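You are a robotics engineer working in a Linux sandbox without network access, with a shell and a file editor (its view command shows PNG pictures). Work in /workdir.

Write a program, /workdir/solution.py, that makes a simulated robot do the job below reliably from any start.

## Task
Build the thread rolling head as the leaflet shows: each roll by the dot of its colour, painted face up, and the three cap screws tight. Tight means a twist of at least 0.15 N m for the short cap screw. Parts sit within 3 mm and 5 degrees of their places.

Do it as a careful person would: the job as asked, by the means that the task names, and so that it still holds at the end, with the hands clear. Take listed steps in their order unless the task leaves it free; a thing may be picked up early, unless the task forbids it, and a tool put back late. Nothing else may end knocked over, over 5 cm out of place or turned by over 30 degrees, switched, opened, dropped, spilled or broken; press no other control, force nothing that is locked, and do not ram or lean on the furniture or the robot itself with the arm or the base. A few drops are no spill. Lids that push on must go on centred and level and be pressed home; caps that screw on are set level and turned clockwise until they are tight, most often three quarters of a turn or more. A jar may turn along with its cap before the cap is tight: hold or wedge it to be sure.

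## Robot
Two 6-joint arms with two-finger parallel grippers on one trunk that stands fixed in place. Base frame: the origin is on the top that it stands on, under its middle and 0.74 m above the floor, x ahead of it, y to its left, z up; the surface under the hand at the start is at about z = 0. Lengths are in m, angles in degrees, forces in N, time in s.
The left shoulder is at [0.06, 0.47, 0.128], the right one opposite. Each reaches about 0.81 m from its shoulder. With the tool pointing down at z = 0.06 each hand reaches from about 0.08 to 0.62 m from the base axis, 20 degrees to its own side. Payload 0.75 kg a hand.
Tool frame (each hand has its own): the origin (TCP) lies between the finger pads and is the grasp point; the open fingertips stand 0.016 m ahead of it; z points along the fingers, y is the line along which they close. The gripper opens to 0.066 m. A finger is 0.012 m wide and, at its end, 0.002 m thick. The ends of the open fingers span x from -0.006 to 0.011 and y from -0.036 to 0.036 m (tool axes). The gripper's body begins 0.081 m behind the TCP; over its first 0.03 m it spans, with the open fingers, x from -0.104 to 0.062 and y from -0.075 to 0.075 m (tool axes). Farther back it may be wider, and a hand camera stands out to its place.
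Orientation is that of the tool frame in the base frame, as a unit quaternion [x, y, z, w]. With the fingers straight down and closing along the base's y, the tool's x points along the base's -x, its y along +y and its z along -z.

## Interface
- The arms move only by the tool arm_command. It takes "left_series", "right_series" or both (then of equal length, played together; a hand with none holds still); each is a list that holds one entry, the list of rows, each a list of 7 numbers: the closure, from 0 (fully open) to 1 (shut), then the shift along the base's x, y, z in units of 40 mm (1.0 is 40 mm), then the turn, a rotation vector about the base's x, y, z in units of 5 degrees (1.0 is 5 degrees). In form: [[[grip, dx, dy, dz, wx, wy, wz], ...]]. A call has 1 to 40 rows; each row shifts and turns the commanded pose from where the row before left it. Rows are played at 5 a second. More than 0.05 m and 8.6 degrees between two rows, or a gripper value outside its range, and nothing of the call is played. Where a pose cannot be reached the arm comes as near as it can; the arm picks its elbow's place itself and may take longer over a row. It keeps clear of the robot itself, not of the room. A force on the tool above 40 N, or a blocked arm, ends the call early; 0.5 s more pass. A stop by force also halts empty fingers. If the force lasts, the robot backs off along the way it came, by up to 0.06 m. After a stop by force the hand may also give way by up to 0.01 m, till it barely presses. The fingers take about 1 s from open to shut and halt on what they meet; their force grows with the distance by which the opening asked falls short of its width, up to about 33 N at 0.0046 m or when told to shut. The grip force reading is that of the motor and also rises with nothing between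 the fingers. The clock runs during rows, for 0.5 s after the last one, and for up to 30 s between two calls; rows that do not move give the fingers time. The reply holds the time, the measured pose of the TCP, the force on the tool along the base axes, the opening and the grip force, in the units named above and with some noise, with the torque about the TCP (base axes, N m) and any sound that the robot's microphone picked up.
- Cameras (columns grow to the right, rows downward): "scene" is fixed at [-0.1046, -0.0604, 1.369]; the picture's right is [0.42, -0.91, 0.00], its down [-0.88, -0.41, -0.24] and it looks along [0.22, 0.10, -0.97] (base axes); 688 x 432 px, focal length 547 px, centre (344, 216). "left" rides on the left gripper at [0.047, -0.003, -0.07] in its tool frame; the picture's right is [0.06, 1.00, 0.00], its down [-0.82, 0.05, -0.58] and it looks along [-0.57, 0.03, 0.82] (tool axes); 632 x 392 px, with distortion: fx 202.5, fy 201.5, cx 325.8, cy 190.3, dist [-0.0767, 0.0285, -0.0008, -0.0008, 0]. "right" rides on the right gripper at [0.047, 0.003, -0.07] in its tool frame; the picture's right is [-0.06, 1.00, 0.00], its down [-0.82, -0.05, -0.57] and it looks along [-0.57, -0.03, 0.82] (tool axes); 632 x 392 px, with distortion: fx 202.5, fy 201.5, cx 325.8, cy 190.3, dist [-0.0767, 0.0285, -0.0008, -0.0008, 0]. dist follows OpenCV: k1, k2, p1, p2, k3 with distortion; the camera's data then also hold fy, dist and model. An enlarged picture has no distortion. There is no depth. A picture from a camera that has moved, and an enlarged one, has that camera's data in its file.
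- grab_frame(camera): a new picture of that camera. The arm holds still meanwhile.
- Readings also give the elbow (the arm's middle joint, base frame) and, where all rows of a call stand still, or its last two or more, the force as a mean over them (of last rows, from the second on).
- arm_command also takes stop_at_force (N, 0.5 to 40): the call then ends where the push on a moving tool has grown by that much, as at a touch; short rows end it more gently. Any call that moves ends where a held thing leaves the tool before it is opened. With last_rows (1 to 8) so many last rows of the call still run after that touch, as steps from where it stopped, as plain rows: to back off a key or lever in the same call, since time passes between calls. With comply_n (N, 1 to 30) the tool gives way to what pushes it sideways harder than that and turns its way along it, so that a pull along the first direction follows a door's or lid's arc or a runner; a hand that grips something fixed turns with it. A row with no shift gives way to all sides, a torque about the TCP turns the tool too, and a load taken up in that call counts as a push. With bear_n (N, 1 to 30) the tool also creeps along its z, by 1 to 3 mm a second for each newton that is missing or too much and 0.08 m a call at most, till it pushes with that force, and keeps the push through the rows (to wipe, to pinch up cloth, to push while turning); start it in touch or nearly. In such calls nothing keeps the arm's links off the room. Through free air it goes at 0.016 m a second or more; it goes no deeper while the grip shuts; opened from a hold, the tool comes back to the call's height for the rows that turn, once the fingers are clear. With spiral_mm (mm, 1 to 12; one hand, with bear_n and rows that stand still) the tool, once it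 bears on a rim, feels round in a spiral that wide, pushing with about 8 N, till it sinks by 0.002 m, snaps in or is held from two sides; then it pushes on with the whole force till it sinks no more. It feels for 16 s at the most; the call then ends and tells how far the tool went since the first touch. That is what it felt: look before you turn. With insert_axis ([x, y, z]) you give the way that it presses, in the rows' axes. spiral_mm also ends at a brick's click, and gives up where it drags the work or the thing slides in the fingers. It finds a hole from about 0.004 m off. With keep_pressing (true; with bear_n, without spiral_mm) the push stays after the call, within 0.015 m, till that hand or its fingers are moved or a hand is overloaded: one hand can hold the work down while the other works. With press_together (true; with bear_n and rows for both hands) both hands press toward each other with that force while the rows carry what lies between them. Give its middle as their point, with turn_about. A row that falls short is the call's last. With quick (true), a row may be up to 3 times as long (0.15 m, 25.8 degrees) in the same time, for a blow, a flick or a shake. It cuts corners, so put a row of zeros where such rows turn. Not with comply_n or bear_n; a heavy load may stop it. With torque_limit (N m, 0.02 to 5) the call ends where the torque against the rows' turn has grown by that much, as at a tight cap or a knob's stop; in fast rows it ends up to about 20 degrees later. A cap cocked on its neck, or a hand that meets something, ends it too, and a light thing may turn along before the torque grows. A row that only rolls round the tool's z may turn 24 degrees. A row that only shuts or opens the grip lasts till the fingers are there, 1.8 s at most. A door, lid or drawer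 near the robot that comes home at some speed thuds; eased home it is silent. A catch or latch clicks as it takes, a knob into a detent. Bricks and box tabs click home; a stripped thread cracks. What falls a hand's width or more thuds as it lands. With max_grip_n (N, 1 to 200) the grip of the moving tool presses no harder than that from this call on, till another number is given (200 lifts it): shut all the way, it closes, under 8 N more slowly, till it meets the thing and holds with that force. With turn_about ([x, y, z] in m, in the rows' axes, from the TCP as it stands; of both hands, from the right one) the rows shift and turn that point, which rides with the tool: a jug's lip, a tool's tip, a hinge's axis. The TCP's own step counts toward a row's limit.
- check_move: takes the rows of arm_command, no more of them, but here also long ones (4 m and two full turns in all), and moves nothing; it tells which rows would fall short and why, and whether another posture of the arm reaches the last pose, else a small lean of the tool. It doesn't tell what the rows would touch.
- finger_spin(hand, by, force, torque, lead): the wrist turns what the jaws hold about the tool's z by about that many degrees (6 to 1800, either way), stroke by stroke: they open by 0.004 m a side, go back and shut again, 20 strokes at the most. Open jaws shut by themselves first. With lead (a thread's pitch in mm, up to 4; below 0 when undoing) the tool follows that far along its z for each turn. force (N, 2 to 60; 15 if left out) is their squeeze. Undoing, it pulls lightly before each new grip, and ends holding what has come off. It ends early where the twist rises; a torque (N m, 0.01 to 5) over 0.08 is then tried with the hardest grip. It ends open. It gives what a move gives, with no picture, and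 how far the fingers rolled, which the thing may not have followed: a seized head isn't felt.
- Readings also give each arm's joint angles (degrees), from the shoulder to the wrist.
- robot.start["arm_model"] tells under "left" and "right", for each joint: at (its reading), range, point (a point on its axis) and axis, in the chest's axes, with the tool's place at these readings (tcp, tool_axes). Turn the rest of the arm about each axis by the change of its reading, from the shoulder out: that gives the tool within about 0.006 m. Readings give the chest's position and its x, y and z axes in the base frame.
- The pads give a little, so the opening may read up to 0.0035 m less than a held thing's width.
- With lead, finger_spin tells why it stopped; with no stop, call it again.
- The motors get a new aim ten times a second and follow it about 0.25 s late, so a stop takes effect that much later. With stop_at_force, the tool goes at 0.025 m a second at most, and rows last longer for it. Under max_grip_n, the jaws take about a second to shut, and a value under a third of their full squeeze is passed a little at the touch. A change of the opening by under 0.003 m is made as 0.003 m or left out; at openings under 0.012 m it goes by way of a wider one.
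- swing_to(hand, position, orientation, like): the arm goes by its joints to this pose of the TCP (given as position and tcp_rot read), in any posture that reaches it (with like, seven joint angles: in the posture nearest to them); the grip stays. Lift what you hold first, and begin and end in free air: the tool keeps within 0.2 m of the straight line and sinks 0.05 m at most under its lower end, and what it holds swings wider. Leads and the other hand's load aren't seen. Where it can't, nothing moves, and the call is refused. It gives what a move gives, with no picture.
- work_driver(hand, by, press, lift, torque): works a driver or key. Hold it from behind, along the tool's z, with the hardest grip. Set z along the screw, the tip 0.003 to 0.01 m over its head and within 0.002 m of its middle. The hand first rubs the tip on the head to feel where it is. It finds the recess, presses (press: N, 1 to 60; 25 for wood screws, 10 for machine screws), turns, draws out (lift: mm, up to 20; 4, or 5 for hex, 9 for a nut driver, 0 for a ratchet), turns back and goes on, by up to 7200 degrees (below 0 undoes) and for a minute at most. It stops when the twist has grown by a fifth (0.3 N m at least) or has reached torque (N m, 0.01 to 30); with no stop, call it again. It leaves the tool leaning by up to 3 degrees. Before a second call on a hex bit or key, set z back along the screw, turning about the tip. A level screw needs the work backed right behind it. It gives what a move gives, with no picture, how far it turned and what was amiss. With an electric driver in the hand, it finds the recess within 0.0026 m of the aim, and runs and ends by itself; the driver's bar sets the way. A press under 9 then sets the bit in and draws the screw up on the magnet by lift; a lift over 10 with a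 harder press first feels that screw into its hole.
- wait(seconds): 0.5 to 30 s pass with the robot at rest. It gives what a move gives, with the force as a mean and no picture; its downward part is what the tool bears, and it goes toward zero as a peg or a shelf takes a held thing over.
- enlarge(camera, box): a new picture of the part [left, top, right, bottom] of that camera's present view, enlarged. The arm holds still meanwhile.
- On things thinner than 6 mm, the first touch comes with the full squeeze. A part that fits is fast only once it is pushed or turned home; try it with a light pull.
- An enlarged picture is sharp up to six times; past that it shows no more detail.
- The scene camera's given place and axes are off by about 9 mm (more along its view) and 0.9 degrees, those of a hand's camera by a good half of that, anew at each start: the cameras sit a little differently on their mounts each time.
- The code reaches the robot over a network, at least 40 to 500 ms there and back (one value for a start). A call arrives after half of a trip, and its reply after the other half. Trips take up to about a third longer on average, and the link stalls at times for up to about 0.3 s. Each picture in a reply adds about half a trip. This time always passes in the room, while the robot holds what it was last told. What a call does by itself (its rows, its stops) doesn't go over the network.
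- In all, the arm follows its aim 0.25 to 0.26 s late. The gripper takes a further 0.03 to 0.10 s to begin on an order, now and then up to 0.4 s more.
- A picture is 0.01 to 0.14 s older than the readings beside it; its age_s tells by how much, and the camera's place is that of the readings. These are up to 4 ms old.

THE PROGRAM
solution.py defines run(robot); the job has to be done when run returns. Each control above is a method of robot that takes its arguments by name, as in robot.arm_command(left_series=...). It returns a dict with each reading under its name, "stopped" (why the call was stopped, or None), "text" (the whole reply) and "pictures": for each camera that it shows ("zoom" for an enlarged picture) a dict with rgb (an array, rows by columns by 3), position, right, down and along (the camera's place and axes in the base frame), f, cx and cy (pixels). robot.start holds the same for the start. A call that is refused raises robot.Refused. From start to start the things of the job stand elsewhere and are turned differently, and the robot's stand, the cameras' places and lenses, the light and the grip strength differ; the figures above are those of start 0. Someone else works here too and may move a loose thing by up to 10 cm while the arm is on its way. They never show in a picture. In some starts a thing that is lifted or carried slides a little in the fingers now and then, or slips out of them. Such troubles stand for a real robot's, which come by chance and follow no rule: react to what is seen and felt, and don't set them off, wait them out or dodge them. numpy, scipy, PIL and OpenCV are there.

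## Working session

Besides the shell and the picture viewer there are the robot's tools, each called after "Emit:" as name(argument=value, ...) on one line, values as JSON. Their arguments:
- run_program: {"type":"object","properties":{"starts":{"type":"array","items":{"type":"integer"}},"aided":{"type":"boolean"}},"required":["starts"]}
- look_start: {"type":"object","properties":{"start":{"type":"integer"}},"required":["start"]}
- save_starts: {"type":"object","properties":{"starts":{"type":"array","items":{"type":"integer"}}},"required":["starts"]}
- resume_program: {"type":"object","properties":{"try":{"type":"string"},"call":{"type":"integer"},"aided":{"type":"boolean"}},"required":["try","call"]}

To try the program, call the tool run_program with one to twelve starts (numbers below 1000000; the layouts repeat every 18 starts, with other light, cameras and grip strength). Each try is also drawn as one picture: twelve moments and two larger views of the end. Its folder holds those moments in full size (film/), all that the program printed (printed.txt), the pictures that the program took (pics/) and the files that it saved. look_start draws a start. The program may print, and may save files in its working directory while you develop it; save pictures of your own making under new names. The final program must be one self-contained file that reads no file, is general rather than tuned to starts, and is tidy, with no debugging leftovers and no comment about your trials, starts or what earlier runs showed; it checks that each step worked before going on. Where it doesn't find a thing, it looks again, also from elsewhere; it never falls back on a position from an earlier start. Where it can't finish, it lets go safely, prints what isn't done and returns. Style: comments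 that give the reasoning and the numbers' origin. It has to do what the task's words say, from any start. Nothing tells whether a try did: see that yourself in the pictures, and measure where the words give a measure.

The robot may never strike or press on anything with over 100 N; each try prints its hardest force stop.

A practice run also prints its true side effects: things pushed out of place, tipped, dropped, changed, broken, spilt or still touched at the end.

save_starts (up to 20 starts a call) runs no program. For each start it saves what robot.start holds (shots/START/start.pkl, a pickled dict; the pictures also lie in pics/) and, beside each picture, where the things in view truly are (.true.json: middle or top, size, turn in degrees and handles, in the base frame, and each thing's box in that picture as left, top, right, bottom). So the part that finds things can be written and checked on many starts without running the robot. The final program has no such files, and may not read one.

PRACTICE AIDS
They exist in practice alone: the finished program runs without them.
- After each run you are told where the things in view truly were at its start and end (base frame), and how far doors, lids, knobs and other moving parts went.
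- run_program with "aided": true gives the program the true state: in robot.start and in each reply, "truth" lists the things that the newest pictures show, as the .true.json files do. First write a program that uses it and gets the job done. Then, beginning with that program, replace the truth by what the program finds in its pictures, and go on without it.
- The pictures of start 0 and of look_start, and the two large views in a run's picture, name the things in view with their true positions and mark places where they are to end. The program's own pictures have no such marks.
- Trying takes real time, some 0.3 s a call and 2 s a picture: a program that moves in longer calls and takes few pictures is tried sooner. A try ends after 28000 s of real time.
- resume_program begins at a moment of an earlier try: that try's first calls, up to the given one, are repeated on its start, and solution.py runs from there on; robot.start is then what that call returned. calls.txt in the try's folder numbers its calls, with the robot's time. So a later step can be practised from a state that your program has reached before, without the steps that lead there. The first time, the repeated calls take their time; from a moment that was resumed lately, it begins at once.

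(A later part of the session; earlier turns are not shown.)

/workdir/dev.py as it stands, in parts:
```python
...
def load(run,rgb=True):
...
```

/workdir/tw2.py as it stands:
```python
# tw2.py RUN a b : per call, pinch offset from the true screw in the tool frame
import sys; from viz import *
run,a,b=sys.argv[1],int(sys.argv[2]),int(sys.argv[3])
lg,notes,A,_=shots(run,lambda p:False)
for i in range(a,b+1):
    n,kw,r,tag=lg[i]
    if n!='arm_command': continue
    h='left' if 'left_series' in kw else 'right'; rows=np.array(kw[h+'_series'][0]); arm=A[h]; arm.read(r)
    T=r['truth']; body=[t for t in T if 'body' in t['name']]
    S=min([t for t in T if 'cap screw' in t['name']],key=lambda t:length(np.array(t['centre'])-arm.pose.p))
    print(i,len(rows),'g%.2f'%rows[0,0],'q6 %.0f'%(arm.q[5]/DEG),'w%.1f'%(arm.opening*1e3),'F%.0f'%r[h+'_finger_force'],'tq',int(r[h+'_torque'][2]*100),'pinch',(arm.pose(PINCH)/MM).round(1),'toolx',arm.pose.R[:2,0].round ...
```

```bash
cd /workdir; cat src/p2_vision.py src/p3_shapes.py
```

```text
# ---------------------------------------------------------------- pictures

# Colours are handled as logarithms: brightness, red over green and blue over green. Exposure and
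# colour cast then only add constants, which the green mat of the bench gives away.
MAT = np.array([0.0, -0.42, -0.20])         # the mat's own colour in neutral light
ANY, BRIGHTER, DARKER = np.zeros(3), np.array([1.0, 0, 0]), np.array([-1.0, 0, 0])


def opposed(v):
    """Red, green and blue as their mean, red less green and blue less green."""
    return np.dstack([v.mean(2), v[..., 0] - v[..., 1], v[..., 2] - v[..., 1]])


class View:
    """What a hand's camera would see with the tool at some pose."""

    def __init__(self, arm, tool):
        self.arm, self.opening, self.held = arm, arm.opening, arm.held
        self.f, self.size = arm.lens["f"], np.array(VIEW)
        self.centre = self.size / 2
        self.locate(tool)

    def locate(self, tool):
        self.tool, self.camera = tool, tool * self.arm.mount
        self.fingers = [s.at(tool) for s in fingers(self.opening)]
        self.load = [s.at(tool) for s in self.held.solids] if self.held else []
        self.margin = (1.2 if self.arm.calibrated else 9) * MM      # round the fingers

    def project(self, points):
        v = (np.asarray(points) - self.camera.p) @ self.camera.R
        return v[..., :2] / np.maximum(v[..., 2:], 1e-3) * self.f + self.centre

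    def rays(self, pixels):
        v = (np.asarray(pixels, float) - self.centre) / self.f
        return unit(np.concatenate([v, np.ones_like(v[..., :1])], -1) @ self.camera.R.T)

    def on_level(self, pixels, z):
        """Where the pixels' lines of sight meet the level z."""
        rays = self.rays(pixels)
        return self.camera.p + rays * (z - self.camera.p[2]) / np.minimum(rays[..., 2:], -0.05)

    def scale(self, point):
        """Pixels per metre at a point."""
        return self.f / max((point - self.camera.p) @ self.camera.axis, 0.02)

    def sees(self, points, solids=(), past_load=False):
        """Which points are in the picture and not hidden by the hand, its load or the solids."""
        pixels = self.project(points)
        seen = np.all((pixels > 3) & (pixels < self.size - 4), -1)
        for solid in self.fingers + ([] if past_load else self.load):
            seen &= ~solid.hides(self.camera.p, points, self.margin)
        for solid in solids:
            seen &= ~solid.hides(self.camera.p, points)
        return seen

    def visible(self, shape, pose, solids=(), past_load=False):
        """The visible edge points of a shape, and their share of its outline."""
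        outline = shape.outline(pose.inverse()(self.camera.p))
        seen = self.sees(pose(outline[:, 0]), list(solids) + [s.at(pose) for s in shape.hiding], past_load)
        return outline[seen], seen.mean()


class Shot(View):
    """An enlarged picture of a hand's camera."""

    def __init__(self, picture, arm):
        self.q = arm.angles_of(picture)
        super().__init__(arm, arm.true(self.q))
        self.f, self.centre = picture["f"], np.array([picture["cx"], picture["cy"]]) - 0.5
        smooth = cv2.GaussianBlur(np.asarray(picture["rgb"], np.float32), (0, 0), 0.9) + 8
        self.size = np.array(smooth.shape[1::-1])
        self.colours = opposed(np.log(smooth))
        _, red, blue = self.balance()
        # Edges are located on plain values: in logarithms they would shift toward the dark side.
        self.plain = opposed(smooth / np.exp(np.float32([red, 0, blue])))
        self.rgb = picture["rgb"]; self.fits = []; arm.robot.shot(self)  #DBG

    def balance(self):
        """Shift the colours so that the mat gets its own; keep the last shift if little is seen."""
        sample = self.colours[::4, ::4].reshape(-1, 3)
        known = self.arm.cast
        c = sample - (0 if known is None else known)
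        wide = 0.22 if known is None else 0.10
        mat = (np.abs(c[:, 1] - MAT[1]) < wide) & (np.abs(c[:, 2] - MAT[2]) < wide) & (sample[:, 0] > 3.9)
        if mat.mean() > 0.1:
            shift = np.median(sample[mat], 0) - MAT
            self.arm.cast = shift if known is None else np.r_[shift[0], 0.8 * known[1:] + 0.2 * shift[1:]]
        cast = np.float32([4.8, 0, 0] if self.arm.cast is None else self.arm.cast)
        self.colours -= cast
        return cast

    def sample(self, pixels, image=None):
        pixels = np.atleast_3d(np.float32(pixels))
        return cv2.remap(self.colours if image is None else image, pixels[..., 0], pixels[..., 1],
                         cv2.INTER_LINEAR, borderMode=cv2.BORDER_REPLICATE)

    def share(self, paint, points, solids=(), past_load=False):
        """The share of the points in view that have this colour; NaN if hardly any are in view."""
        seen = self.sees(points, solids, past_load)
        if seen.mean() < 0.25:
            return np.nan
        return is_paint(paint, self.sample(self.project(points[seen])[None])[0]).mean()

    def mask(self, paint, solids=()):
        """The pixels of one colour, but for those on the hand, its load and the solids."""
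        free = np.ones(self.size[::-1], np.uint8)
        for solid in self.fingers + self.load + list(solids):
            front = solid.corners[(solid.corners - self.camera.p) @ self.camera.axis > 0.015]
            if len(front):
                hull = cv2.convexHull(np.clip(self.project(front), -9000, 9000).astype(np.int32))
                cv2.fillConvexPoly(free, hull, 0)
        free = cv2.distanceTransform(free, cv2.DIST_L2, 3) > self.scale(self.tool.p) * self.margin
        return is_paint(paint, self.colours) & free

    def blobs(self, mask, z, least, most):
        """Connected patches of a mask, as they would lie on the level z, if their area (mm^2) fits."""
        count, labels, stats, _ = cv2.connectedComponentsWithStats(mask.astype(np.uint8))
        found = []
        for i in np.flatnonzero(stats[1:, 4] >= 12) + 1:
            x, y, w, h, _ = stats[i]
            pixels = np.argwhere(labels[y:y + h, x:x + w] == i)[:, ::-1] + (x, y)
            points = self.on_level(pixels, z)
            depth = (points - self.camera.p) @ self.camera.axis
            areas = depth**3 / self.f**2 / max(self.camera.p[2] - z, 0.01) / MM**2
            if least <= areas.sum() <= most:
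                found.append(Blob(points, areas, pixels))
        return found


class Blob:
    def __init__(self, points, areas, pixels):
        self.points, self.pixels, self.area = points, pixels, areas.sum()
        self.centre = areas @ points / self.area
        spread, axes = np.linalg.eigh(np.cov(points[:, :2].T, aweights=areas))
        self.width, self.length = np.sqrt(12 * np.maximum(spread, 0))   # of a rectangle that wide
        self.yaw = np.arctan2(axes[1, 1], axes[0, 1])


def is_paint(paint, colours):
    """The colour classes, with brightness counted from the mat's."""
    light, red, blue = np.moveaxis(colours, -1, 0)
    if paint == "red":
        return (red > 0.5) & (red - blue > 0.5) & (blue > -0.5) & (light > -0.9)
    if paint == "yellow":
        return (blue < -0.5) & (red > -0.03) & (red < 0.55) & (light > -0.6)
    if paint == "blue":
        return (blue > 0.27) & (blue - red > 0.55) & (light > -0.8)
    if paint == "grey":
        return (np.abs(red) < 0.2) & (blue > -0.14) & (blue < 0.22) & (light > -0.6)
    if paint == "pale":
        return (np.abs(red) < 0.2) & (blue > -0.14) & (blue < 0.22) & (light > -0.1)
    if paint == "black":
        return light < -0.7
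    mat = (np.abs(red - MAT[1]) < 0.17) & (np.abs(blue - MAT[2]) < 0.14) & (light > -0.7)
    return mat if paint == "mat" else ~mat


# ---------------------------------------------------------------- fitting shapes to edges
# An outline is an array of edge points, each of four rows: place, tangent, outward direction and
# the change of colour to expect on the way out (zero: any).

def circle(radius, z, centre=(0, 0), change=ANY, count=24):
    """A level circle, in mm."""
    a = (np.arange(count) + 0.5) * 2 * np.pi / count
    out = heading(a)
    return np.stack([(radius * out + (centre[0], centre[1], z)) * MM, heading(a + np.pi / 2), out,
                     np.broadcast_to(change, out.shape)], 1)


def stretch(a, b, out, change=ANY, count=8):
    """A straight edge, in mm."""
    a, b = np.array(a, float), np.array(b, float)
    places = (a + ((np.arange(count) + 0.5) / count)[:, None] * (b - a)) * MM
    return np.stack(np.broadcast_arrays(places, unit(b - a), unit(out), change), 1)


def polygon(corners, z, change=ANY, spacing=4.0):
    """A level polygon with its corners counter-clockwise, in mm."""
    corners = np.c_[corners, np.full(len(corners), z)]
    return np.vstack([stretch(a, b, np.cross(b - a, EZ), change, int(length(b - a) / spacing) + 1)
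                      for a, b in zip(corners, np.roll(corners, -1, 0))])


def silhouette(profile, eye, change=ANY):
    """The contour that a turned part shows to an eye (in m, in the part's frame). The profile
    lists radius and height (in mm) from the middle of its underside to the middle of its top."""
    profile, eye, edges = np.array(profile, float), eye / MM, []
    steps = unit(np.diff(profile, axis=0))
    for (r, z), before, after in zip(profile[1:], steps, steps[1:]):
        if before[0] * after[1] <= before[1] * after[0]:
            continue                                    # a hollow corner shows no contour
        ring = circle(r, z, change=change, count=int(3 * r) + 12)
        normals = [dz * ring[:, 2] - dr * EZ for dr, dz in (before, after)]
        faces = [np.sum(n * (eye - ring[:, 0] / MM), 1) > 0 for n in normals]
        ring[:, 2] = unit(normals[0] + normals[1])
        edges.append(ring[faces[0] != faces[1]])
    for (r, z0), (r1, z1) in zip(profile, profile[1:]):
        if r == r1 and r < length(eye[:2]):
            sides = heading(np.arctan2(eye[1], eye[0]) + np.array([1, -1]) * np.arccos(r / length(eye[:2])))
            count = int((z1 - z0) / 1.5 * length(unit(eye)[:2])) + 1
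            edges += [stretch(r * s + z0 * EZ, r * s + z1 * EZ, s, change, count) for s in sides]
    return np.vstack(edges)


def trace(shot, pose, outline):
    """An outline's pixels and their outward normals."""
    points = pose(outline[:, 0])
    pixels = shot.project(points)
    along, out = (shot.project(points + 1e-4 * outline[:, k] @ pose.R.T) - pixels for k in (1, 2))
    normals = unit(along[:, ::-1] * (1, -1))
    return pixels, normals * np.where(np.sum(normals * out, 1) < 0, -1, 1)[:, None]


def steepness(shot, pixels, normals, changes, offsets):
    """How fast the colour changes as expected at offsets along the normals, per pixel and as a
    share of the brightness there."""
    line = pixels[:, None] + offsets[:, None] * normals[:, None]
    ahead, behind = (shot.sample(line + side * normals[:, None], shot.plain) for side in (1, -1))
    change = (ahead - behind) / (ahead + behind)[..., :1].mean(1, keepdims=True)
    return np.where(changes.any(1)[:, None], np.einsum("ijk,ik->ij", change, changes), length(change))


EDGE = 0.022        # a change per pixel that stands well clear of the pictures' grain


def best_shift(shot, pose, outline, reach):
    """The pose shifted across the line of sight, by up to reach, to where most edges agree."""
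    pixels, normals = trace(shot, pose, outline)
    scale = shot.scale(pose(outline[:, 0].mean(0)))
    step = max(1.5, reach * scale / 16)
    grid = np.arange(-reach * scale, reach * scale + step / 2, step)
    shifts = np.stack(np.meshgrid(grid, grid), -1).reshape(-1, 2)
    blurred = cv2.GaussianBlur(shot.colours, (0, 0), step / 2)
    places = pixels + shifts[:, None]
    change = shot.sample(places + normals * step, blurred) - shot.sample(places - normals * step, blurred)
    changes = outline[:, 3]
    strength = np.where(changes.any(1), np.sum(change * changes, -1), length(change))
    votes = np.clip(strength, -0.1, 0.3).mean(1) * (1 - 0.1 * length(shifts) / (reach * scale))
    return shifts[np.argmax(votes)]


def fit(shot, shape, start, sigma, reach=2 * MM, search=0.0, solids=(), in_hand=False):
    """Move a shape from the pose start until its outline lies on the picture's edges.

    sigma says how far it may stray along and about the base's axes (in hand: the tool's). reach
    is how far off an edge may be at first, search how far to look for the shape as a whole before
    that. The solids may hide pieces of it.
    """
    sigma, pivot = np.asarray(sigma, float), start(shape.middle)
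    axes = shot.tool.R if in_hand else np.eye(3)

    def placed(x):
        R = turn(axes @ x[3:])
        return Pose(pivot + axes @ x[:3] + R @ (start.p - pivot), R @ start.R)

    def misses(x):
        return np.sum((shot.project(placed(x)(outline[:, 0])) - targets) * normals, 1)

    def improved(x, weights, soft):
        """One Gauss-Newton step toward the targets; misses above soft (px) count for little."""
        base = misses(x)
        J = np.stack([(misses(x + 1e-5 * e) - base) / 1e-5 for e in np.eye(6)], 1)
        step = np.zeros(6)
        for k in range(4):
            w = weights / (1 + ((base + J @ step) / (soft * (2 if k == 0 else 1)))**2) / max(soft, 1)**2
            step = -np.linalg.solve(J.T @ (J * w[:, None]) + np.diag(sigma**-2), J.T @ (w * base) + x / sigma**2)
        return x + step

    x, scale = np.zeros(6), shot.scale(pivot)
    for width in [0] * bool(search) + list(np.geomspace(max(reach * scale, 2.5), max(0.4 * MM * scale, 2.0), 4)):
        outline, seen = shot.visible(shape, placed(x), solids, in_hand)
        if len(outline) < 8:
            return Thing(shape, start, 0.0, seen)
        pixels, normals = trace(shot, placed(x), outline)
        if not width:
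            targets = pixels + best_shift(shot, start, outline, search)
            x = improved(x, 1e3, 30)
            continue
        # Each edge point goes for the steepest change near it, located between the samples.
        offsets = np.arange(-width, width + 0.25, 0.5)
        steep = steepness(shot, pixels, normals, outline[:, 3], offsets)
        peak = (steep[:, 1:-1] >= steep[:, :-2]) & (steep[:, 1:-1] >= steep[:, 2:])
        liking = np.sqrt(np.maximum(steep[:, 1:-1], 0)) * peak * np.exp(-0.5 * (offsets[1:-1] / width)**2)
        k, i = np.argmax(liking, 1) + 1, np.arange(len(outline))
        a, b, c = steep[i, k - 1], steep[i, k], steep[i, k + 1]
        offset = offsets[k] + 0.5 * np.clip(0.5 * (a - c) / np.minimum(a - 2 * b + c, -1e-9), -1, 1)
        weights = np.clip(b / EDGE - 0.4, 0, 1) * peak[i, k - 1]
        targets = pixels + offset[:, None] * normals
        x = improved(x, weights, width / 3)
    good = weights * (np.abs(misses(x)) < max(1.0, 0.3 * MM * scale))
    shot.fits.append((shot.project(placed(x)(outline[:, 0])), good))  #DBG
    return Thing(shape, placed(x), good.mean(), seen, scale, outline[good > 0.5, 0])


# ---------------------------------------------------------------- shapes
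# Sizes are in mm, measured on close pictures. Each part's frame has its origin in the middle of
# its underside and z up, as the part sits in the finished head.

def taper(*sections):
    """A solid through rectangles, each given as z, (x from, to), (y from, to), in mm."""
    return Solid(np.array([(x, y, z) for z, xs, ys in sections for x in xs for y in ys]) * MM)


# The hand in the tool frame. The fingers close in toward their tips, so that is where they pinch.
FINGER = taper((16, (-2, 9), (0, 2.5)), (-35, (-24, 24), (4, 24)), (-52, (-30, 28), (6, 28)),
               (-81, (-22, 22), (8, 28)))
PINCH = np.array([3.0, 0, 13]) * MM
HAND = [brick((-24, 24), (-75, 75), (-111, -79)),           # the rail
        brick((20, 64), (-12, 12), (-90, -64)),             # the camera
        brick((-110, -20), (-26, 26), (-140, -88)),         # the housing opposite it
        drum(38, -240, -110, count=8)]                      # the wrist


def fingers(opening):
    return [FINGER.at(Pose(side * opening / 2 * EY, np.diag([1, side, 1]))) for side in (1, -1)]


class Shape:
    """What a kind of thing looks like and what room it takes.

    top and under are the edges on its upper and lower faces, profile is that of a turned part
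    (contour: how its colour differs from the mat's), and hiding are solids that may hide its own
    edges. A part to be handled has the width that the fingers grip, at the height grip.
    """

    def __init__(self, name, solids, top=(), under=(), profile=None, contour=ANY, hiding=(), width=0, grip=0):
        self.name, self.solids, self.hiding = name, list(solids), list(hiding)
        self.top, self.under = (np.vstack([np.zeros((0, 4, 3)), *edges]) for edges in (top, under))
        self.profile, self.contour = profile, contour
        self.width, self.grip = width * MM, grip * MM * EZ
        self.corners = np.vstack([s.corners for s in self.solids])
        self.height = self.corners[:, 2].max()
        self.middle = self.height / 2 * EZ

    def outline(self, eye):
        edges = [self.top[self.top[:, 0, 2] < eye[2]], self.under[self.under[:, 0, 2] > eye[2]]]
        return np.vstack(edges + ([silhouette(self.profile, eye, self.contour)] if self.profile else []))

    @cached_property
    def skin(self):
        return np.vstack([s.skin(5 * MM) for s in self.solids])


class Thing:
    """A shape at a pose. If it comes from a picture, proof are the points of its outline that lie
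    on real edges, support is their share of the visible ones, seen the share that is visible, and
    scale the pixels per metre."""

    def __init__(self, shape, pose, support=0.0, seen=0.0, scale=0.0, proof=np.zeros((0, 3))):
        self.shape, self.pose, self.support, self.seen, self.proof = shape, pose, support, seen, proof
        self.quality = support**2 * seen * scale
        self.centre = pose(shape.middle)

    @cached_property
    def solids(self):
        return [s.at(self.pose) for s in self.shape.solids]

    @cached_property
    def obstacles(self):
        """Its solids down to the bench: what is clear of these can go straight up."""
        return [s.with_shadow() for s in self.solids]


BODY_TOP, POST_TOP = 34.0, 69.2
JOURNAL, SPINDLE_LENGTH, RING_HEIGHT, ROLL_HEIGHT, PLATE_TOP, SHANK = 13.0, 61.0, 8.5, 26.0, 8.0, 20.0
BLOCK_TOP, BLOCK_FLOOR = 22.0, 5.0
THIRDS = np.arange(3) * 2 * np.pi / 3
PAINTS = ("red", "blue", "yellow")      # the dots, counter-clockwise from the body's x
DOTS, SEATS, POSTS = (r * heading(THIRDS)[:, :2] for r in (49, 28, -45))
# The way from grey or green toward each colour: brightness, red less green, blue less green.
TOWARD = {"red": unit([0, 1, 0.1]), "blue": unit([0, -0.3, 1]), "yellow": unit([0.3, 0.4, -0.9]),
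          "grey": unit([0, 0.9, 0.4])}

BODY = Shape("body", [drum(57, 0, BODY_TOP)] + [drum(7.7, BODY_TOP, POST_TOP, c) for c in POSTS],
             top=[circle(55.85, BODY_TOP, count=72), circle(12.8, BODY_TOP, change=BRIGHTER)]
             + [circle(6.0, BODY_TOP, c, -TOWARD[paint]) for c, paint in zip(DOTS, PAINTS)]
             + [circle(6.05, BODY_TOP, c, BRIGHTER) for c in SEATS]
             + [circle(r, POST_TOP, c, change) for c in POSTS for r, change in ((7.5, DARKER), (4.85, BRIGHTER))],
             hiding=[drum(8, BODY_TOP, POST_TOP - 1, c) for c in POSTS])

SPINDLE = Shape("spindle", [drum(7, JOURNAL, 48), drum(5, 0, SPINDLE_LENGTH)],
                top=[circle(3.8, SPINDLE_LENGTH)], under=[circle(3.8, 0)],
                profile=[(0, 0), (3.8, 0), (4.9, 1.1), (4.9, 13), (6.2, 13), (6.9, 13.7), (6.9, 47.3), (6.2, 48),
                         (4.9, 48), (4.9, 59.9), (3.8, 61), (0, 61)],
                hiding=[drum(6.7, 14, 47), drum(4.7, 1.5, 59.5)], width=13.8, grip=35)

RING = Shape("ring", [drum(13, 0, RING_HEIGHT)],
             top=[circle(12.5, RING_HEIGHT, change=-TOWARD["yellow"], count=40),
                  circle(8.0, RING_HEIGHT, change=TOWARD["yellow"], count=40)],
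             width=25.8, grip=5.5)

ROLLS = [Shape(paint + " roll", [drum(18, 0, ROLL_HEIGHT)],
               top=[circle(15.45, ROLL_HEIGHT, change=-TOWARD[paint], count=48),
                    circle(8.5, ROLL_HEIGHT, change=TOWARD[paint], count=40)],
               under=[circle(7.2, 0, change=BRIGHTER, count=40)],
               profile=[(0, 0), (15.6, 0), (17.9, 2.5), (17.9, 23.5), (15.6, 26), (0, 26)],
               contour=-TOWARD["grey"], width=35.8, grip=17) for paint in PAINTS]

# A flat corner beside each spindle's hole, a blunt one round each screw's.
PLATE_CORNERS = np.array([(about(EZ, a + b) @ (x, y, 0))[:2] for a in THIRDS for b, x, y in
                          ((0, 40.1, 0), (np.pi / 3, 53.9, -6), (np.pi / 3, 55.55, 0), (np.pi / 3, 53.9, 6))])
PLATE = Shape("plate", [Solid(np.array([(*c, z) for c in PLATE_CORNERS for z in (0, PLATE_TOP)]) * MM),
                        drum(18.2, PLATE_TOP, 22)],
              top=[polygon(PLATE_CORNERS, PLATE_TOP, DARKER)] + [circle(4.75, PLATE_TOP, c, BRIGHTER) for c in POSTS]
              + [circle(5.45, PLATE_TOP, c, BRIGHTER) for c in SEATS],
              profile=[(0, PLATE_TOP), (18.1, PLATE_TOP), (18.1, 22), (0, 22)], contour=BRIGHTER,
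              hiding=[drum(17.6, PLATE_TOP + 0.5, 21.5)], width=36.2, grip=15.5)

SCREW = Shape("screw", [drum(6.6, SHANK, 28), drum(4, 0, SHANK)],
              profile=[(0, 0), (2.4, 0), (3.75, 1.5), (3.75, 20), (6.1, 20), (6.45, 20.3), (6.45, 27.6), (6.05, 28),
                       (0, 28)],
              contour=BRIGHTER, hiding=[drum(6.2, 20.4, 27.5), drum(3.5, 1.5, 20)], width=12.9, grip=24)


def block(name, half, holes, more=()):
    """A block with clipped corners, 44 mm wide; holes are its places for parts, along its x."""
    corners = [(half, -19), (half, 19), (half - 3, 22), (3 - half, 22),
               (-half, 19), (-half, -19), (3 - half, -22), (half - 3, -22)]
    shape = Shape(name, [brick((-half, half), (-22, 22), (0, BLOCK_TOP)), *more], [polygon(corners, BLOCK_TOP, DARKER)])
    shape.half, shape.holes = half * MM, [Pose(np.array([x, 0, BLOCK_FLOOR]) * MM) for x in holes]
    return shape


SPINDLE_BLOCK = block("spindle block", 65.8, (-44, 0, 44))
# The hex key stands in a tube at the +x end, its handle across the block; it may lean a little.
KEY = np.array([66, 0, 116]) * MM
SCREW_BLOCK = block("screw block", 87.8, (-66, -22, 22),
                    [drum(8, BLOCK_TOP, 105, (66, 0)), brick((54, 78), (-39, 39), (104, 126))])
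# The leaflet leans back from its front edge (along y) on a stand.
LEAFLET = Shape("leaflet", [taper((0, (-3, 200), (-225, 225)), (3, (-3, 200), (-225, 225)), (260, (170, 200), (-225, 225)))])
# Until the bench has been seen, anything up to the key's height may stand anywhere on it, and the
# leaflet right behind that.
UNSEEN = Shape("unseen", [brick((-200, 900), (-900, 900), (0, 130)),
                          taper((0, (430, 900), (-900, 900)), (400, (690, 900), (-900, 900)))])
# The robot's own trunk, and the stand of either arm.
TRUNK = Shape("trunk", [drum(62, 0, 600, count=8)])
STAND = Shape("arm's stand", [drum(112, 0, 15, count=12), drum(75, 0, 130, count=8)])


def resting(shape, place, yaw=0.0, tilt=0.0):
    """The pose of a shape that rests on the bench with its middle over place, its top tilted
    toward yaw."""
    R = about(EZ, yaw) @ about(EY, tilt)
    middle = R @ shape.middle
    return Pose((place[0] - middle[0], place[1] - middle[1], -(shape.corners @ R[2]).min()), R)


SCREW_TILT = 81 * DEG       # a lying screw rests on the rim of its head and on its tip


def lying(pose):
    return abs(pose.axis[2]) < 0.5


def upright_at(shape, place):
    """The poses in which a part can stand at a place."""
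    return [resting(shape, place, yaw) for yaw in np.arange(4 if shape is PLATE else 1) * 30 * DEG]


def lying_at(shape, place):
    """The poses in which a part can lie on its side at a place."""
    yaws = np.arange(0 if shape in (RING, PLATE) else 8) * 45 * DEG
    return [resting(shape, place, yaw, SCREW_TILT if shape is SCREW else np.pi / 2) for yaw in yaws]


def overturned_at(shape, place):
    """The poses in which a part can stand on its head at a place, if that makes a difference."""
    return [] if shape in (RING, SPINDLE) else [resting(shape, place, pose.yaw, np.pi) for pose in upright_at(shape, place)]
```

```bash
cd /workdir; cat src/p4_find.py
```

```text
# ---------------------------------------------------------------- finding things in a picture
# Colour patches propose places; a thing counts as found where its outline then fits the edges.

ON_BENCH = (0.02, 0.02, 1.0 * MM, 0.15 * DEG, 0.15 * DEG, 0.3)      # how a resting thing may stray
AT_LEVEL = (0.02, 0.02, 0.15 * MM, 0.1 * DEG, 0.1 * DEG, 0.3)       # one too small to tell its distance
ANYHOW = (0.02, 0.02, 0.02, 0.1, 0.1, 0.1)


def best_of(things, least_support, least_seen=0.3):
    """The best supported of some fits as a list of one, or an empty list."""
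    things = [t for t in things if t.support >= least_support and t.seen >= least_seen]
    return sorted(things, key=lambda t: t.support * t.seen**0.3)[-1:]


def refit(shot, shape, pose, sigma, reach, solids=()):
    """A coarse fit and a fine one after it."""
    coarse = fit(shot, shape, pose, sigma, reach, solids=solids)
    if sigma is not ANYHOW:         # the second fit must not stray from the level any farther
        coarse.pose.p[2] = pose.p[2]
    return fit(shot, shape, coarse.pose, sigma, 1.5 * MM, solids=solids) if coarse.support > 0.12 else coarse


def find_body(shot, shape, rolls):
    """The body by any two of its coloured marks: the dots, and the rolls that it carries."""
    marks = [[(np.r_[dot, BODY_TOP] * MM, 45, 200)] for dot in DOTS]
    for i in rolls:
        marks[i].append((np.r_[SEATS[i], BODY_TOP + RING_HEIGHT + ROLL_HEIGHT] * MM, 300, 750))
    seen = [[(mark, blob.centre) for mark, least, most in own for blob in shot.blobs(shot.mask(paint), mark[2], least, most)]
            for paint, own in zip(PAINTS, marks)]
    found = []
    for first, second in itertools.combinations(seen, 2):
        for (mark_a, a), (mark_b, b) in itertools.product(first, second):
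            model, apart = (mark_b - mark_a)[:2], (b - a)[:2]
            size = length(model) / length(apart)
            if abs(size - 1) > 0.17:
                continue
            R = about(EZ, np.arctan2(*apart[::-1]) - np.arctan2(*model[::-1]))
            middle = (a + b) / 2
            if not shot.arm.calibrated:             # the marks' spacing tells the distance better
                middle = shot.camera.p + (middle - shot.camera.p) * size
            pose = Pose(middle - R @ (mark_a + mark_b) / 2, R)
            found.append(refit(shot, shape, pose, ON_BENCH if shot.arm.calibrated else ANYHOW, 5 * MM))
    return best_of(found, 0.55)


def find_annuli(shot, shape, paint, area):
    """Rings and upright rolls, by their coloured faces of that area (mm^2)."""
    found = []
    for blob in shot.blobs(shot.mask(paint), shape.height, 0.5 * area, 1.9 * area):
        thing = refit(shot, shape, resting(shape, blob.centre), ON_BENCH, 4 * MM)
        face = thing.pose(rim(shape.width * 0.37, shape.height))
        if shot.share(paint, face) > 0.7:
            found += best_of([thing], 0.52, 0.5)
    return found


def find_plate(shot):
    """The plate by its black boss amid pale metal; its turn is found by trying."""
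    found = []
    for blob in shot.blobs(shot.mask("black"), 17 * MM, 300, 2200):
        around = blob.centre * (1, 1, 0) + rim(31 * MM, PLATE_TOP * MM, count=24)
        if shot.share("pale", around) > 0.35:
            found += [refit(shot, PLATE, resting(PLATE, blob.centre, yaw * DEG), ON_BENCH, 6 * MM)
                      for yaw in range(0, 120, 15)]
    return best_of(found, 0.55, 0.45)


def find_lying_screws(shot):
    found = []
    for blob in shot.blobs(shot.mask("black"), 5 * MM, 130, 600):
        if 20 * MM < blob.length < 48 * MM and shot.share("mat", blob.centre + rim(21 * MM, 0, count=24)) > 0.5:
            found += best_of([refit(shot, SCREW, resting(SCREW, blob.centre, blob.yaw + back, SCREW_TILT), AT_LEVEL, 3 * MM)
                              for back in (0, np.pi)], 0.55, 0.7)
    return found


def find_blocks(shot):
    """Both blocks, by their pale tops. The spindle block must show both its ends; the screw block
    one end, and the key's yellow handle over the other."""
    found = []
    # Strips narrower than a spindle are dropped, or they would join a block to what is behind it.
    size = int(12 * MM * shot.f / shot.camera.p[2]) | 1
    pale = cv2.morphologyEx(shot.mask("pale").astype(np.uint8), cv2.MORPH_OPEN, np.ones((size, size)))
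    for blob in shot.blobs(pale, BLOCK_TOP * MM, 2000, 14000):
        if not (blob.length > 0.08 and 0.025 < blob.width < 0.075):
            continue
        fits = []
        for shape, yaw, side in itertools.product((SPINDLE_BLOCK, SCREW_BLOCK), blob.yaw + np.array([0, np.pi]), (0, 12 * MM)):
            along = heading(yaw)
            end = np.percentile((blob.points - blob.centre) @ along, 0.5) + side    # the patch may take in a side
            thing = refit(shot, shape, resting(shape, blob.centre + (end + shape.half) * along, yaw), ON_BENCH, 8 * MM)
            ends = [np.sum(way * thing.proof[:, 0] > shape.half - 0.1 * MM) >= 5 for way in (-1, 1)]
            handle = thing.pose(KEY + np.outer(np.linspace(-0.025, 0.025, 9), EY))
            if ends[0] and (ends[1] if shape is SPINDLE_BLOCK else shot.share("yellow", handle) > 0.5):
                fits.append(thing)
        found += best_of(fits, 0.6, 0.7)
    return found


def find_standing(shot, holder):
    """The spindles or screws that stand in a block's holes."""
    shape = SPINDLE if holder.shape is SPINDLE_BLOCK else SCREW
    fits = [fit(shot, shape, holder.pose * hole, (1 * MM, 1 * MM) + AT_LEVEL[2:], 2.5 * MM, solids=holder.solids)
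            for hole in holder.shape.holes]
    return [thing for thing in fits if thing.support > 0.55 and len(thing.proof) >= 22]


def strange_patches(shot, shape, solids):
    """Patches on the mat, of about a part's size, that the known solids do not account for."""
    size = int(3 * MM * shot.f / shot.camera.p[2]) | 1      # drops slivers beside those solids
    mask = cv2.morphologyEx(shot.mask("not mat", solids).astype(np.uint8), cv2.MORPH_OPEN, np.ones((size, size)))
    area = shape.width * shape.height / MM**2
    blobs = shot.blobs(mask, min(shape.width, shape.height) / 2, 0.15 * area, 9 * area)
    return [blob for blob in blobs if 0 < blob.centre[0] < 0.65 and abs(blob.centre[1]) < 0.58]


def find_lying_spindles(shot, solids, yaw=0.0):
    """The flanks of a lying spindle mirror the mat and show no edges, so its grey back has to do.
    Its ends are alike; the one nearer to yaw is taken for its top."""
    found = []
    for blob in strange_patches(shot, SPINDLE, solids):
        if 50 * MM < blob.length < 72 * MM and blob.width < 16 * MM and shot.share("grey", blob.points) > 0.4:
            pose = resting(SPINDLE, blob.centre, yaw + wrap(2 * (blob.yaw - yaw)) / 2, np.pi / 2)
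            found.append(Thing(SPINDLE, pose, 1.0, shot.sees(pose(SPINDLE.corners), solids).mean(), shot.scale(blob.centre)))
    return found


def find_fallen(shot, shape, solids):
    """A dropped part, however it has come to rest; solids are those of the known things."""
    found = find_lying_spindles(shot, solids) if shape is SPINDLE else []
    for blob in [] if found else strange_patches(shot, shape, solids):
        fits = []
        for pose in upright_at(shape, (0, 0)) + overturned_at(shape, (0, 0)) + lying_at(shape, (0, 0)) * (shape is not SPINDLE):
            place = shot.on_level(shot.project(blob.centre), pose(shape.middle)[2])
            fits.append(refit(shot, shape, pose.shifted(place * (1, 1, 0)), AT_LEVEL, 6 * MM, solids))
        if max(f.support for f in fits) > .45: shot.arm.robot.say('  fallen?', shape.name, blob.centre / MM, blob.area, np.array([f.support * 100 for f in fits]).astype(int), max(fits, key=lambda f: f.support).seen)  #DBG
        found += best_of(fits, 0.62, 0.6)
    return found


def find_leaflet(shots):
    """The leaflet by its front edge: the longest straight line, about across the bench, at which
    the mat turns to paper. It stands behind the parts, more than 0.42 m out."""
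    x, y = np.meshgrid(np.arange(0.42, 0.68, 2 * MM), np.arange(-0.4, 0.6, 5 * MM), indexing="ij")
    grid, edge = np.dstack([x, y, 0 * x]), np.zeros(x.shape, bool)
    for shot in shots:
        colours = shot.sample(shot.project(grid))
        seen = shot.sees(grid.reshape(-1, 3)).reshape(x.shape)
        mat, paper = (is_paint(paint, colours) & seen for paint in ("mat", "pale"))
        edge[4:-4] |= mat[:-8] & paper[5:-3] & ~paper[4:-4] & ~mat[8:]
    points, lines = grid[edge], []
    for yaw in np.arange(-20, 20) * DEG:
        for distance in np.arange(0.40, 0.70, 2 * MM):
            lines.append((np.abs(points @ heading(yaw) - distance) < 4 * MM, yaw, distance))
    on, yaw, distance = max(lines, key=lambda line: line[0].sum())
    if on.sum() < 30:
        return []
    across = np.percentile(points[on] @ heading(yaw + np.pi / 2), (1, 99))
    # Where less than its width was seen, it may stand either way from that.
    return [Thing(LEAFLET, flat(0, 0, 0, yaw) * flat(distance, middle), 1, 1, 1)
            for middle in (across[0] + 0.21, across[1] - 0.21)]


def find_loose(shot):
    """All the parts and blocks on the bench that a picture shows."""
    found = find_annuli(shot, RING, "yellow", 290) + find_plate(shot) + find_lying_screws(shot) + find_blocks(shot)
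    for shape, paint in zip(ROLLS, PAINTS):
        found += find_annuli(shot, shape, paint, 520)
    return found
```

```bash
cd /workdir; python3 tw2.py runs/027_start67 600 640 | cut -c1-200; python3 - <<'E'
from dev import *
lg,notes=pickle.load(open('runs/027_start67/log.pkl','rb'))
for i in range(608,613):
    r=lg[i][2]; print(i,lg[i][0],r['left_ft_force'],r['left_torque'],r['left_position'], r['left_joint angles'])
print(lg[611][2]['text'][:1500])
E
```

```text
600 18 g0.00 q6 -3 w65.9 F0 tq 1 pinch [233.3 130.4 124. ] toolx [-0.5  0.9] | [0.228, 0.13, 0.079] -67.0 tilt 10 -97.0 
601 3 g0.65 q6 -3 w22.6 F0 tq -3 pinch [233.3 131.1 123.7] toolx [-0.5  0.9] | [0.228, 0.13, 0.079] -67.0 tilt 10 -97.0 
602 6 g0.65 q6 -3 w22.6 F0 tq 0 pinch [233.2 131.3 111.5] toolx [-0.5  0.9] | [0.228, 0.13, 0.079] -67.0 tilt 10 -97.0 
603 7 g0.65 q6 -3 w22.6 F0 tq -3 pinch [233.1 132.4  97.4] toolx [-0.5  0.9] | [0.228, 0.13, 0.079] -67.0 tilt 10 -97.0 
604 7 g0.65 q6 -3 w22.6 F0 tq 3 pinch [232.9 132.7  92.3] toolx [-0.5  0.9] | [0.228, 0.13, 0.079] -67.0 tilt 10 -97.0 
605 3 g0.65 q6 -3 w22.6 F0 tq -3 pinch [232.9 132.9  92. ] toolx [-0.5  0.9] | [0.228, 0.13, 0.079] -67.0 tilt 10 -97.0 
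606 7 g0.65 q6 -3 w22.6 F0 tq 4 pinch [233.2 132.9 103.7] toolx [-0.5  0.9] | [0.228, 0.13, 0.079] -67.0 tilt 10 -97.0 
607 8 g0.65 q6 -160 w22.6 F0 tq 3 pinch [234.6 127.3 103.8] toolx [ 0.1 -1. ] | [0.228, 0.13, 0.079] -67.0 tilt 10 -97.0 
608 6 g0.65 q6 -160 w22.6 F0 tq 0 pinch [233.3 129.7 100. ] toolx [ 0.1 -1. ] | [0.228, 0.13, 0.079] -67.0 tilt 10 -97.0 
609 8 g0.65 q6 -160 w22.6 F0 tq 1 pinch [233.4 129.5  92. ] toolx [ 0.1 -1. ] | [0.228, 0.13, 0.079] -67.0 tilt 10 -97.0 
610 3 g1.00 q6 -160 w10.4 F30 tq 0 pinch [233.5 129.6  91.8] toolx [ 0.1 -1. ] | [0.227, 0.13, 0.079] -56.0 tilt 7 -97.0 
611 40 g1.00 q6 23 w10.6 F30 tq -4 pinch [233.9 130.5  91.4] toolx [-0.  1.] | [0.227, 0.127, 0.079] 122.0 tilt 0 -97.0 stopped in row 25 (l
613 3 g0.75 q6 23 w16.5 F0 tq -2 pinch [234.  130.5  91.5] toolx [-0.  1.] | [0.227, 0.127, 0.079] 122.0 tilt 0 -97.0 
614 10 g0.75 q6 22 w16.5 F0 tq -1 pinch [234.4 129.7 124.5] toolx [-0.  1.] | [0.227, 0.127, 0.079] 122.0 tilt 0 -97.0 
616 3 g0.00 q6 -8 w65.9 F0 tq 0 pinch [ 274.  -493.6  259.1] toolx [-1.  0.] | [0.217, 0.05, 0.079] -56.0 tilt 0 -97.0 
617 13 g0.75 q6 -36 w16.5 F0 tq -5 pinch [380.  279.4 316. ] toolx [-1. -0.] | [0.227, 0.127, 0.079] 122.0 tilt 0 -97.0 
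618 3 g0.00 q6 -36 w65.9 F0 tq 0 pinch [380.1 279.7 316.9] toolx [-1. -0.] | [0.227, 0.127, 0.079] 122.0 tilt 0 -97.0 
622 4 g0.00 q6 -41 w65.9 F0 tq 7 pinch [298.5 281.7 316.7] toolx [-1. -0.] | [0.227, 0.127, 0.079] 122.0 tilt 0 -97.0 
626 5 g0.00 q6 -55 w65.9 F0 tq 5 pinch [195.3 279.4 318.4] toolx [-1. -0.] | [0.227, 0.127, 0.079] 122.0 tilt 0 -97.0 
630 8 g0.00 q6 3 w65.9 F0 tq 2 pinch [274.  492.  256.3] toolx [-1.  0.] | [0.227, 0.127, 0.079] 122.0 tilt 0 -97.0 
631 14 g0.00 q6 44 w65.9 F0 tq 1 pinch [ 380.4 -168.4  318.5] toolx [-1.  0.] | [0.289, 0.08, 0.071] -87.0 tilt 0 -97.0 
635 4 g0.00 q6 51 w65.9 F0 tq -2 pinch [ 294.8 -169.3  318.4] toolx [-1.  0.] | [0.217, 0.05, 0.079] -56.0 tilt 0 -97.0 
639 4 g0.00 q6 64 w65.9 F0 tq -1 pinch [ 195.2 -170.8  317.9] toolx [-1. -0.] | [0.217, 0.05, 0.079] -56.0 tilt 0 -97.0 
608 arm_command [2.8, -5.3, 0.7] [0.09, 0.04, 0.0] [0.228, 0.1361, 0.1151] [62.6, 7.2, 0.0, 102.9, 1.3, 71.2, 159.7]
609 arm_command [0.7, -1.5, 1.2] [0.08, 0.08, 0.01] [0.2282, 0.1358, 0.107] [62.6, 7.9, 0.0, 103.6, 1.3, 69.9, 159.6]
610 arm_command [-1.1, 1.9, 2.4] [-0.01, 0.02, 0.0] [0.2283, 0.1359, 0.1069] [62.6, 7.9, 0.0, 103.7, 1.3, 69.9, 159.6]
611 arm_command [1.1, 0.0, -1.4] [0.03, -0.07, -0.04] [0.229, 0.1309, 0.1064] [62.9, 8.6, 0.0, 102.8, 1.3, 69.8, -22.9]
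612 wait [-0.3, -0.4, -1.0] [0.0, -0.07, -0.01] [0.229, 0.1309, 0.1064] [62.9, 8.6, 0.0, 102.8, 1.3, 69.8, -22.7]
time_s: 1131.8
left_position: [0.229, 0.1309, 0.1064]
left_tcp_rot: [0.677, 0.735, -0.007, -0.013]
left_ft_force: [1.1, 0.0, -1.4]
left_torque: [0.03, -0.07, -0.04]
left_gripper_width: 0.0106
left_finger_force: 29.9
left_joint angles: [62.9, 8.6, 0.0, 102.8, 1.3, 69.8, -22.9]
left_elbow: [0.1069, 0.3779, 0.416]
right_position: [0.2679, -0.4922, 0.2722]
right_tcp_rot: [0.001, 1.0, 0.022, 0.0]
right_ft_force: [0.0, -0.3, 0.9]
right_torque: [-0.02, 0.02, -0.01]
right_gripper_width: 0.0659
right_finger_force: 0.0
right_joint angles: [-8.4, -27.5, 0.0, 107.9, 2.5, 100.0, -8.0]
right_elbow: [-0.0248, -0.457, 0.422]
left joints allow a turn about the tool's z of: [150.0, -190.0]
chest position: [0.0, 0.0001, 0.1279]
chest axes: [[1.0, 0.0, 0.0], [0.0, 1.0, 0.0], [0.0, 0.0, 1.0]]
stops so far: 1, the hardest at 40 N
stopped in row 25 (left hand): the force on the tool passed its limit at 40 N (the readings are from after the stop); the commanded pose is now the measured one
```

```bash
cd /workdir; cat ev.py; cat m_drop.py; ls runs | sed 's/_start.*//' | uniq -c | tail -14 | tr '\n' ' '; cat viz.py
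```

```text
# ev.py RUNS : things that moved while not held / slips / slides
import pickle,sys,numpy as np
for run in sys.argv[1:]:
    lg,notes=pickle.load(open(run+'/log.pkl','rb')); known={}; out=[]
    prev=None
    for i,(n,kw,r,tag) in enumerate(lg):
        T=r.get('truth')
        if r.get('stopped') and 'torque' not in r['stopped']: out.append(f"  {i} {r['time_s']}s {tag} STOP {r['stopped'][:70]} rows {len((kw.get('left_series') or kw.get('right_series'))[0])}")
        snd=[l for l in r.get('text','').split('\n') if 'sound' in l.lower() or 'heard' in l.lower()]
        if snd: out.append(f'  {i} {tag} {snd[0][:80]}')
        if not T: continue
        if 'left_position' in r: hands=[np.array(r[h+'_position']) for h in('left','right')]
        for t in T:
            if any(k in t['name'] for k in('ring','spindle','screw')) and 'block' not in t['name']:
                c=np.array(t['centre']); L=known.setdefault(t['name'],[])
                if c[2]<.04 and min(np.linalg.norm(c-h) for h in hands)>.04 and not any(np.linalg.norm(c-x)<.006 for x in L):
                    L.append(c)
                    if len(L)>3 and c[2]<.03: out.append(f"  {i} {tag} new place of {t['name']} {c} tilt {t['tilt']}")
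                continue
            c=np.array(t['centre']); o=known.get(t['name'])
            if o is not None and np.linalg.norm(c-o[0])>.004 and c[2]<.04 and (min(np.linalg.norm(c-h) for h in hands)>.04 or 'body' in t['name']): out.append(f"  {i} {tag} {t['name']} {o[0]} -> {c} yaw {o[1]}->{t['yaw']} tilt {t['tilt']} (last seen {o[2]})")
            if o is None or np.linalg.norm(c-o[0])>.004: known[t['name']]=(c,t['yaw'],i)
            else: known[t['name']]=(o[0],o[1],i)
    print(run); print('\n'.join(out))


class Dropper(Job):
    def deliver(self, arm, keys):
        if not hasattr(self, 'todo'):
            self.rng = np.random.default_rng(int(abs(self.bench.head.pose.p[0]) * 1e7)); r = self.rng
            self.todo = [(SPINDLE, r.integers(3)), (RING, r.integers(3)), (ROLLS[r.integers(3)], None), (PLATE, None), (SCREW, r.integers(3))]
        shape = arm.held.shape; n = sum(k[0] is shape for k in self.bench.mounted)
        hit = [t for t in self.todo if t[0] is shape and t[1] in (None, n)]
        if hit:
            self.todo.remove(hit[0]); key = [k for k in keys if k[0] is shape][0]
            rows = route(self.bench, arm, vantage(self.bench, arm, self.way_on(arm, key)[2]))
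            k = int(len(rows) * self.rng.uniform(.15, .9)) + 1
            real = self.robot.arm_command
            def slip(**kw):
                r = list(kw.values())[0][0]; r = [list(x) for x in r]
                for x in r[max(len(r) - 2, 0):]: x[0] = 1 - (shape.width + .006) / FULL_OPENING
                return real(**{list(kw)[0]: [r]})
            self.robot.arm_command = slip; arm.play(rows[:k + 1]); del self.robot.arm_command
            arm.set_opening(0)
            self.robot.say('DROP', shape.name, k, len(rows), arm.pose(PINCH) / MM, [(t['centre'], t['tilt']) for t in self.robot.truth or [] if shape.name.split()[-1] in t['name'] and 'block' not in t['name'] and 'body' not in t['name']])
            raise Trouble('dropped')
        super().deliver(arm, keys)


def run(robot):
    Dropper(robot).build()
      1 014       4 015       1 016       6 017       1 018       1 019       1 020      12 021       1 022      12 023       8 024       1 025      12 026      12 027 from lib import *; from dev import *
def shots(run,pick=lambda p:True,cal=None):
    lg,notes,ps=load(run); A={h:Arm(Fake(lg),h) for h in ('left','right')}; out=[]
    C=pickle.load(open('v/cals.pkl','rb')).get(run,{})
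    for i,a,k in notes:
        if a[0]=='cal' and 'base' in k: C[a[1]]=k
    for h,k in (C.items() if cal!=False else ()): a=A[h]; a.offset=k['offset']; a.mount=Pose(*k['mount'][1:]); a.base=Pose(*k['base'][1:]); a.calibrated=True
    for p in ps:
        if p['cam'] not in A or not pick(p): continue
        a=A[p['cam']]; a.read(p['read']); s=Shot(p,a); s.p=p; out.append(s)
    return lg,notes,A,out
def draw(s,gamma=.8):
    im=(255*(s.rgb[:,:,::-1]/255)**gamma).astype('u1').copy()
    for px,g in getattr(s,'fits',[]):
        for (x,y),k in zip(px,g): cv2.circle(im,(int(x*8+.5),int(y*8+.5)),7,(0,255,255) if k>.5 else (0,0,255),-1,cv2.LINE_AA,3)
    return im
def wire(im,s,solid,col=(255,255,0)):
    if ((solid.corners-s.camera.p)@s.camera.axis).min()<.005: return
    cv2.polylines(im,[cv2.convexHull(s.project(solid.corners).astype('i4'))],True,col,1,cv2.LINE_AA)
def sheet(ims,out,cols=3,scale=.7,labels=None):
    ims=[cv2.resize(i,(int(632*scale),int(392*scale)),interpolation=cv2.INTER_AREA) for i in ims]
    for k,i in enumerate(ims):
        if labels: cv2.putText(i,str(labels[k]),(3,13),0,.45,(255,255,255),1,cv2.LINE_AA)
    while len(ims)%cols: ims.append(0*ims[0])
    cv2.imwrite(out,np.vstack([np.hstack(ims[j:j+cols]) for j in range(0,len(ims),cols)]))
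def truths(lg):
    T={}
    for n,kw,r,tag in lg[::-1]:
        for t in r.get('truth') or []: T[(t['name'],tuple(np.round(np.array(t['centre'])*200).tolist()))]=t
    o={}
    for (n,_),t in T.items(): o.setdefault(n,[]).append(t)
    return o

def rect(s,pose,z,half,ppm=4,grid=5):
    n=int(2*half*ppm); g=(np.arange(n)+.5)/ppm-half; X,Y=np.meshgrid(g,-g)
    px=s.project(pose(np.dstack([X,Y,0*X+z])*MM)).astype('f4'); im=cv2.remap(draw0(s),px[...,0],px[...,1],cv2.INTER_CUBIC); o=im.copy()
    for v in np.arange(-(half//grid)*grid,half,grid):
        k=int((v+half)*ppm); c=(0,0,255) if v==0 else (255,255,0) if v%(2*grid)==0 else (128,128,0); cv2.line(o,(k,0),(k,n),c,1); cv2.line(o,(0,k),(n,k),c,1)
    return cv2.addWeighted(im,.7,o,.3,0)
def draw0(s,gamma=.7): return (255*(s.rgb[:,:,::-1]/255)**gamma).astype('u1')
```

```bash
cd /workdir; cat > sl.py <<'E'
# sl.py RUNS: every real slip: hand place, time since grip, where the part lay afterwards
import pickle,sys,numpy as np
for run in sys.argv[1:]:
    try: lg,notes=pickle.load(open(run+'/log.pkl','rb'))
    except Exception: continue
    tg=0
    for i,(n,kw,r,tag) in enumerate(lg):
        if n=='arm_command':
            h='left' if 'left_series' in kw else 'right'; rows=kw[h+'_series'][0]
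            if len(rows)==3 and rows[0][0]==1 and not np.any(np.array(rows)[:,1:]): tg=r['time_s']; pg=np.array(r[h+'_position'])
        if r.get('stopped') and 'left the tool' in r['stopped']:
            p=np.array(r[h+'_position']); key=tag.split()[-1] if 'roll' not in tag else tag.split()[0]+' thread'
            before=[np.array(t['centre']) for l in lg[:i-4] for t in l[2].get('truth') or [] if key in t['name'] and np.linalg.norm(np.array(t['centre'])[:2]-pg[:2])>.015]
            new={}
            for l in lg[i:i+34]:
                for t in l[2].get('truth') or []:
                    if key in t['name'] and 'block' not in t['name'] and not any(np.linalg.norm(np.array(t['centre'])-b)<.003 for b in before): new[0]=(t['centre'],t['tilt'])
            print(run[5:],tag,'dt %.1f'%(r['time_s']-tg),'moved %.0f'%(np.linalg.norm((p-pg)[:2])*1e3),'z %.0f'%(p[2]*1e3),'->',new.get(0), new and 'off %.0f'%(np.linalg.norm(np.array(new[0][0][:2])-p[:2])*1e3))
E
python3 sl.py runs/01[2-9]_* runs/02[1367]_*
```

```text
017_start2 tighten dt 12.6 moved 4 z 96 -> None {}
017_start2 tighten dt 3.2 moved 8 z 97 -> None {}
017_start6 tighten dt 13.2 moved 4 z 97 -> None {}
017_start7 blue roll dt 4.9 moved 83 z 114 -> ([0.212, -0.076, 0.013], 0) off 49
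017_start8 tighten dt 5.5 moved 3 z 96 -> None {}
017_start9 plate dt 6.7 moved 228 z 102 -> ([0.131, 0.14, 0.011], 0) off 47
023_start19 ring dt 1.8 moved 1 z 45 -> ([0.263, 0.3, 0.121], 0) off 262
023_start20 tighten dt 15.8 moved 12 z 96 -> None {}
023_start20 tighten dt 3.9 moved 12 z 97 -> None {}
023_start20 tighten dt 15.9 moved 12 z 96 -> None {}
023_start22 plate dt 1.7 moved 1 z 58 -> ([0.202, 0.078, 0.164], 1) off 346
023_start23 tighten dt 4.8 moved 11 z 96 -> None {}
023_start23 tighten dt 4.4 moved 10 z 96 -> None {}
023_start25 spindle dt 4.7 moved 66 z 127 -> ([0.338, 0.038, 0.007], 90) off 10
023_start26 tighten dt 18.7 moved 4 z 96 -> None {}
023_start26 tighten dt 1.4 moved 1 z 101 -> None {}
023_start27 plate dt 4.8 moved 68 z 59 -> ([0.184, 0.067, 0.124], 0) off 203
023_start28 tighten dt 8.7 moved 13 z 97 -> None {}
023_start29 tighten dt 11.7 moved 13 z 98 -> None {}
026_start47 ring dt 1.8 moved 0 z 45 -> ([0.425, 0.211, 0.004], 0) off 5
026_start47 yellow roll dt 2.1 moved 1 z 66 -> ([0.259, -0.101, 0.013], 0) off 8
026_start48 plate dt 4.3 moved 86 z 80 -> ([0.505, 0.354, 0.011], 0) off 57
026_start48 plate dt 2.3 moved 1 z 58 -> ([0.504, 0.358, 0.011], 0) off 12
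026_start49 yellow roll dt 4.6 moved 58 z 84 -> ([0.24, -0.212, 0.013], 0) off 44
026_start50 survey dt 22.3 moved 612 z 272 -> None {}
026_start51 plate dt 6.9 moved 195 z 119 -> ([0.385, 0.246, 0.011], 0) off 45
026_start53 tighten dt 7.9 moved 16 z 100 -> None {}
026_start59 tighten dt 0.8 moved 1 z 106 -> None {}
026_start59 tighten dt 7.5 moved 6 z 103 -> None {}
027_start60 screw dt 7.3 moved 287 z 53 -> ([0.263, -0.117, 0.005], 81) off 5
027_start64 yellow roll dt 5.8 moved 140 z 137 -> ([0.33, -0.125, 0.013], 180) off 50
027_start66 ring dt 2.1 moved 1 z 50 -> ([0.366, 0.314, 0.004], 0) off 4
027_start67 plate dt 2.3 moved 1 z 60 -> ([0.295, 0.52, 0.011], 0) off 11
027_start69 plate dt 6.1 moved 204 z 130 -> ([0.38, 0.24, 0.011], 0) off 48
027_start69 screw dt 4.7 moved 2 z 167 -> ([0.383, 0.029, 0.005], 81) off 16
```

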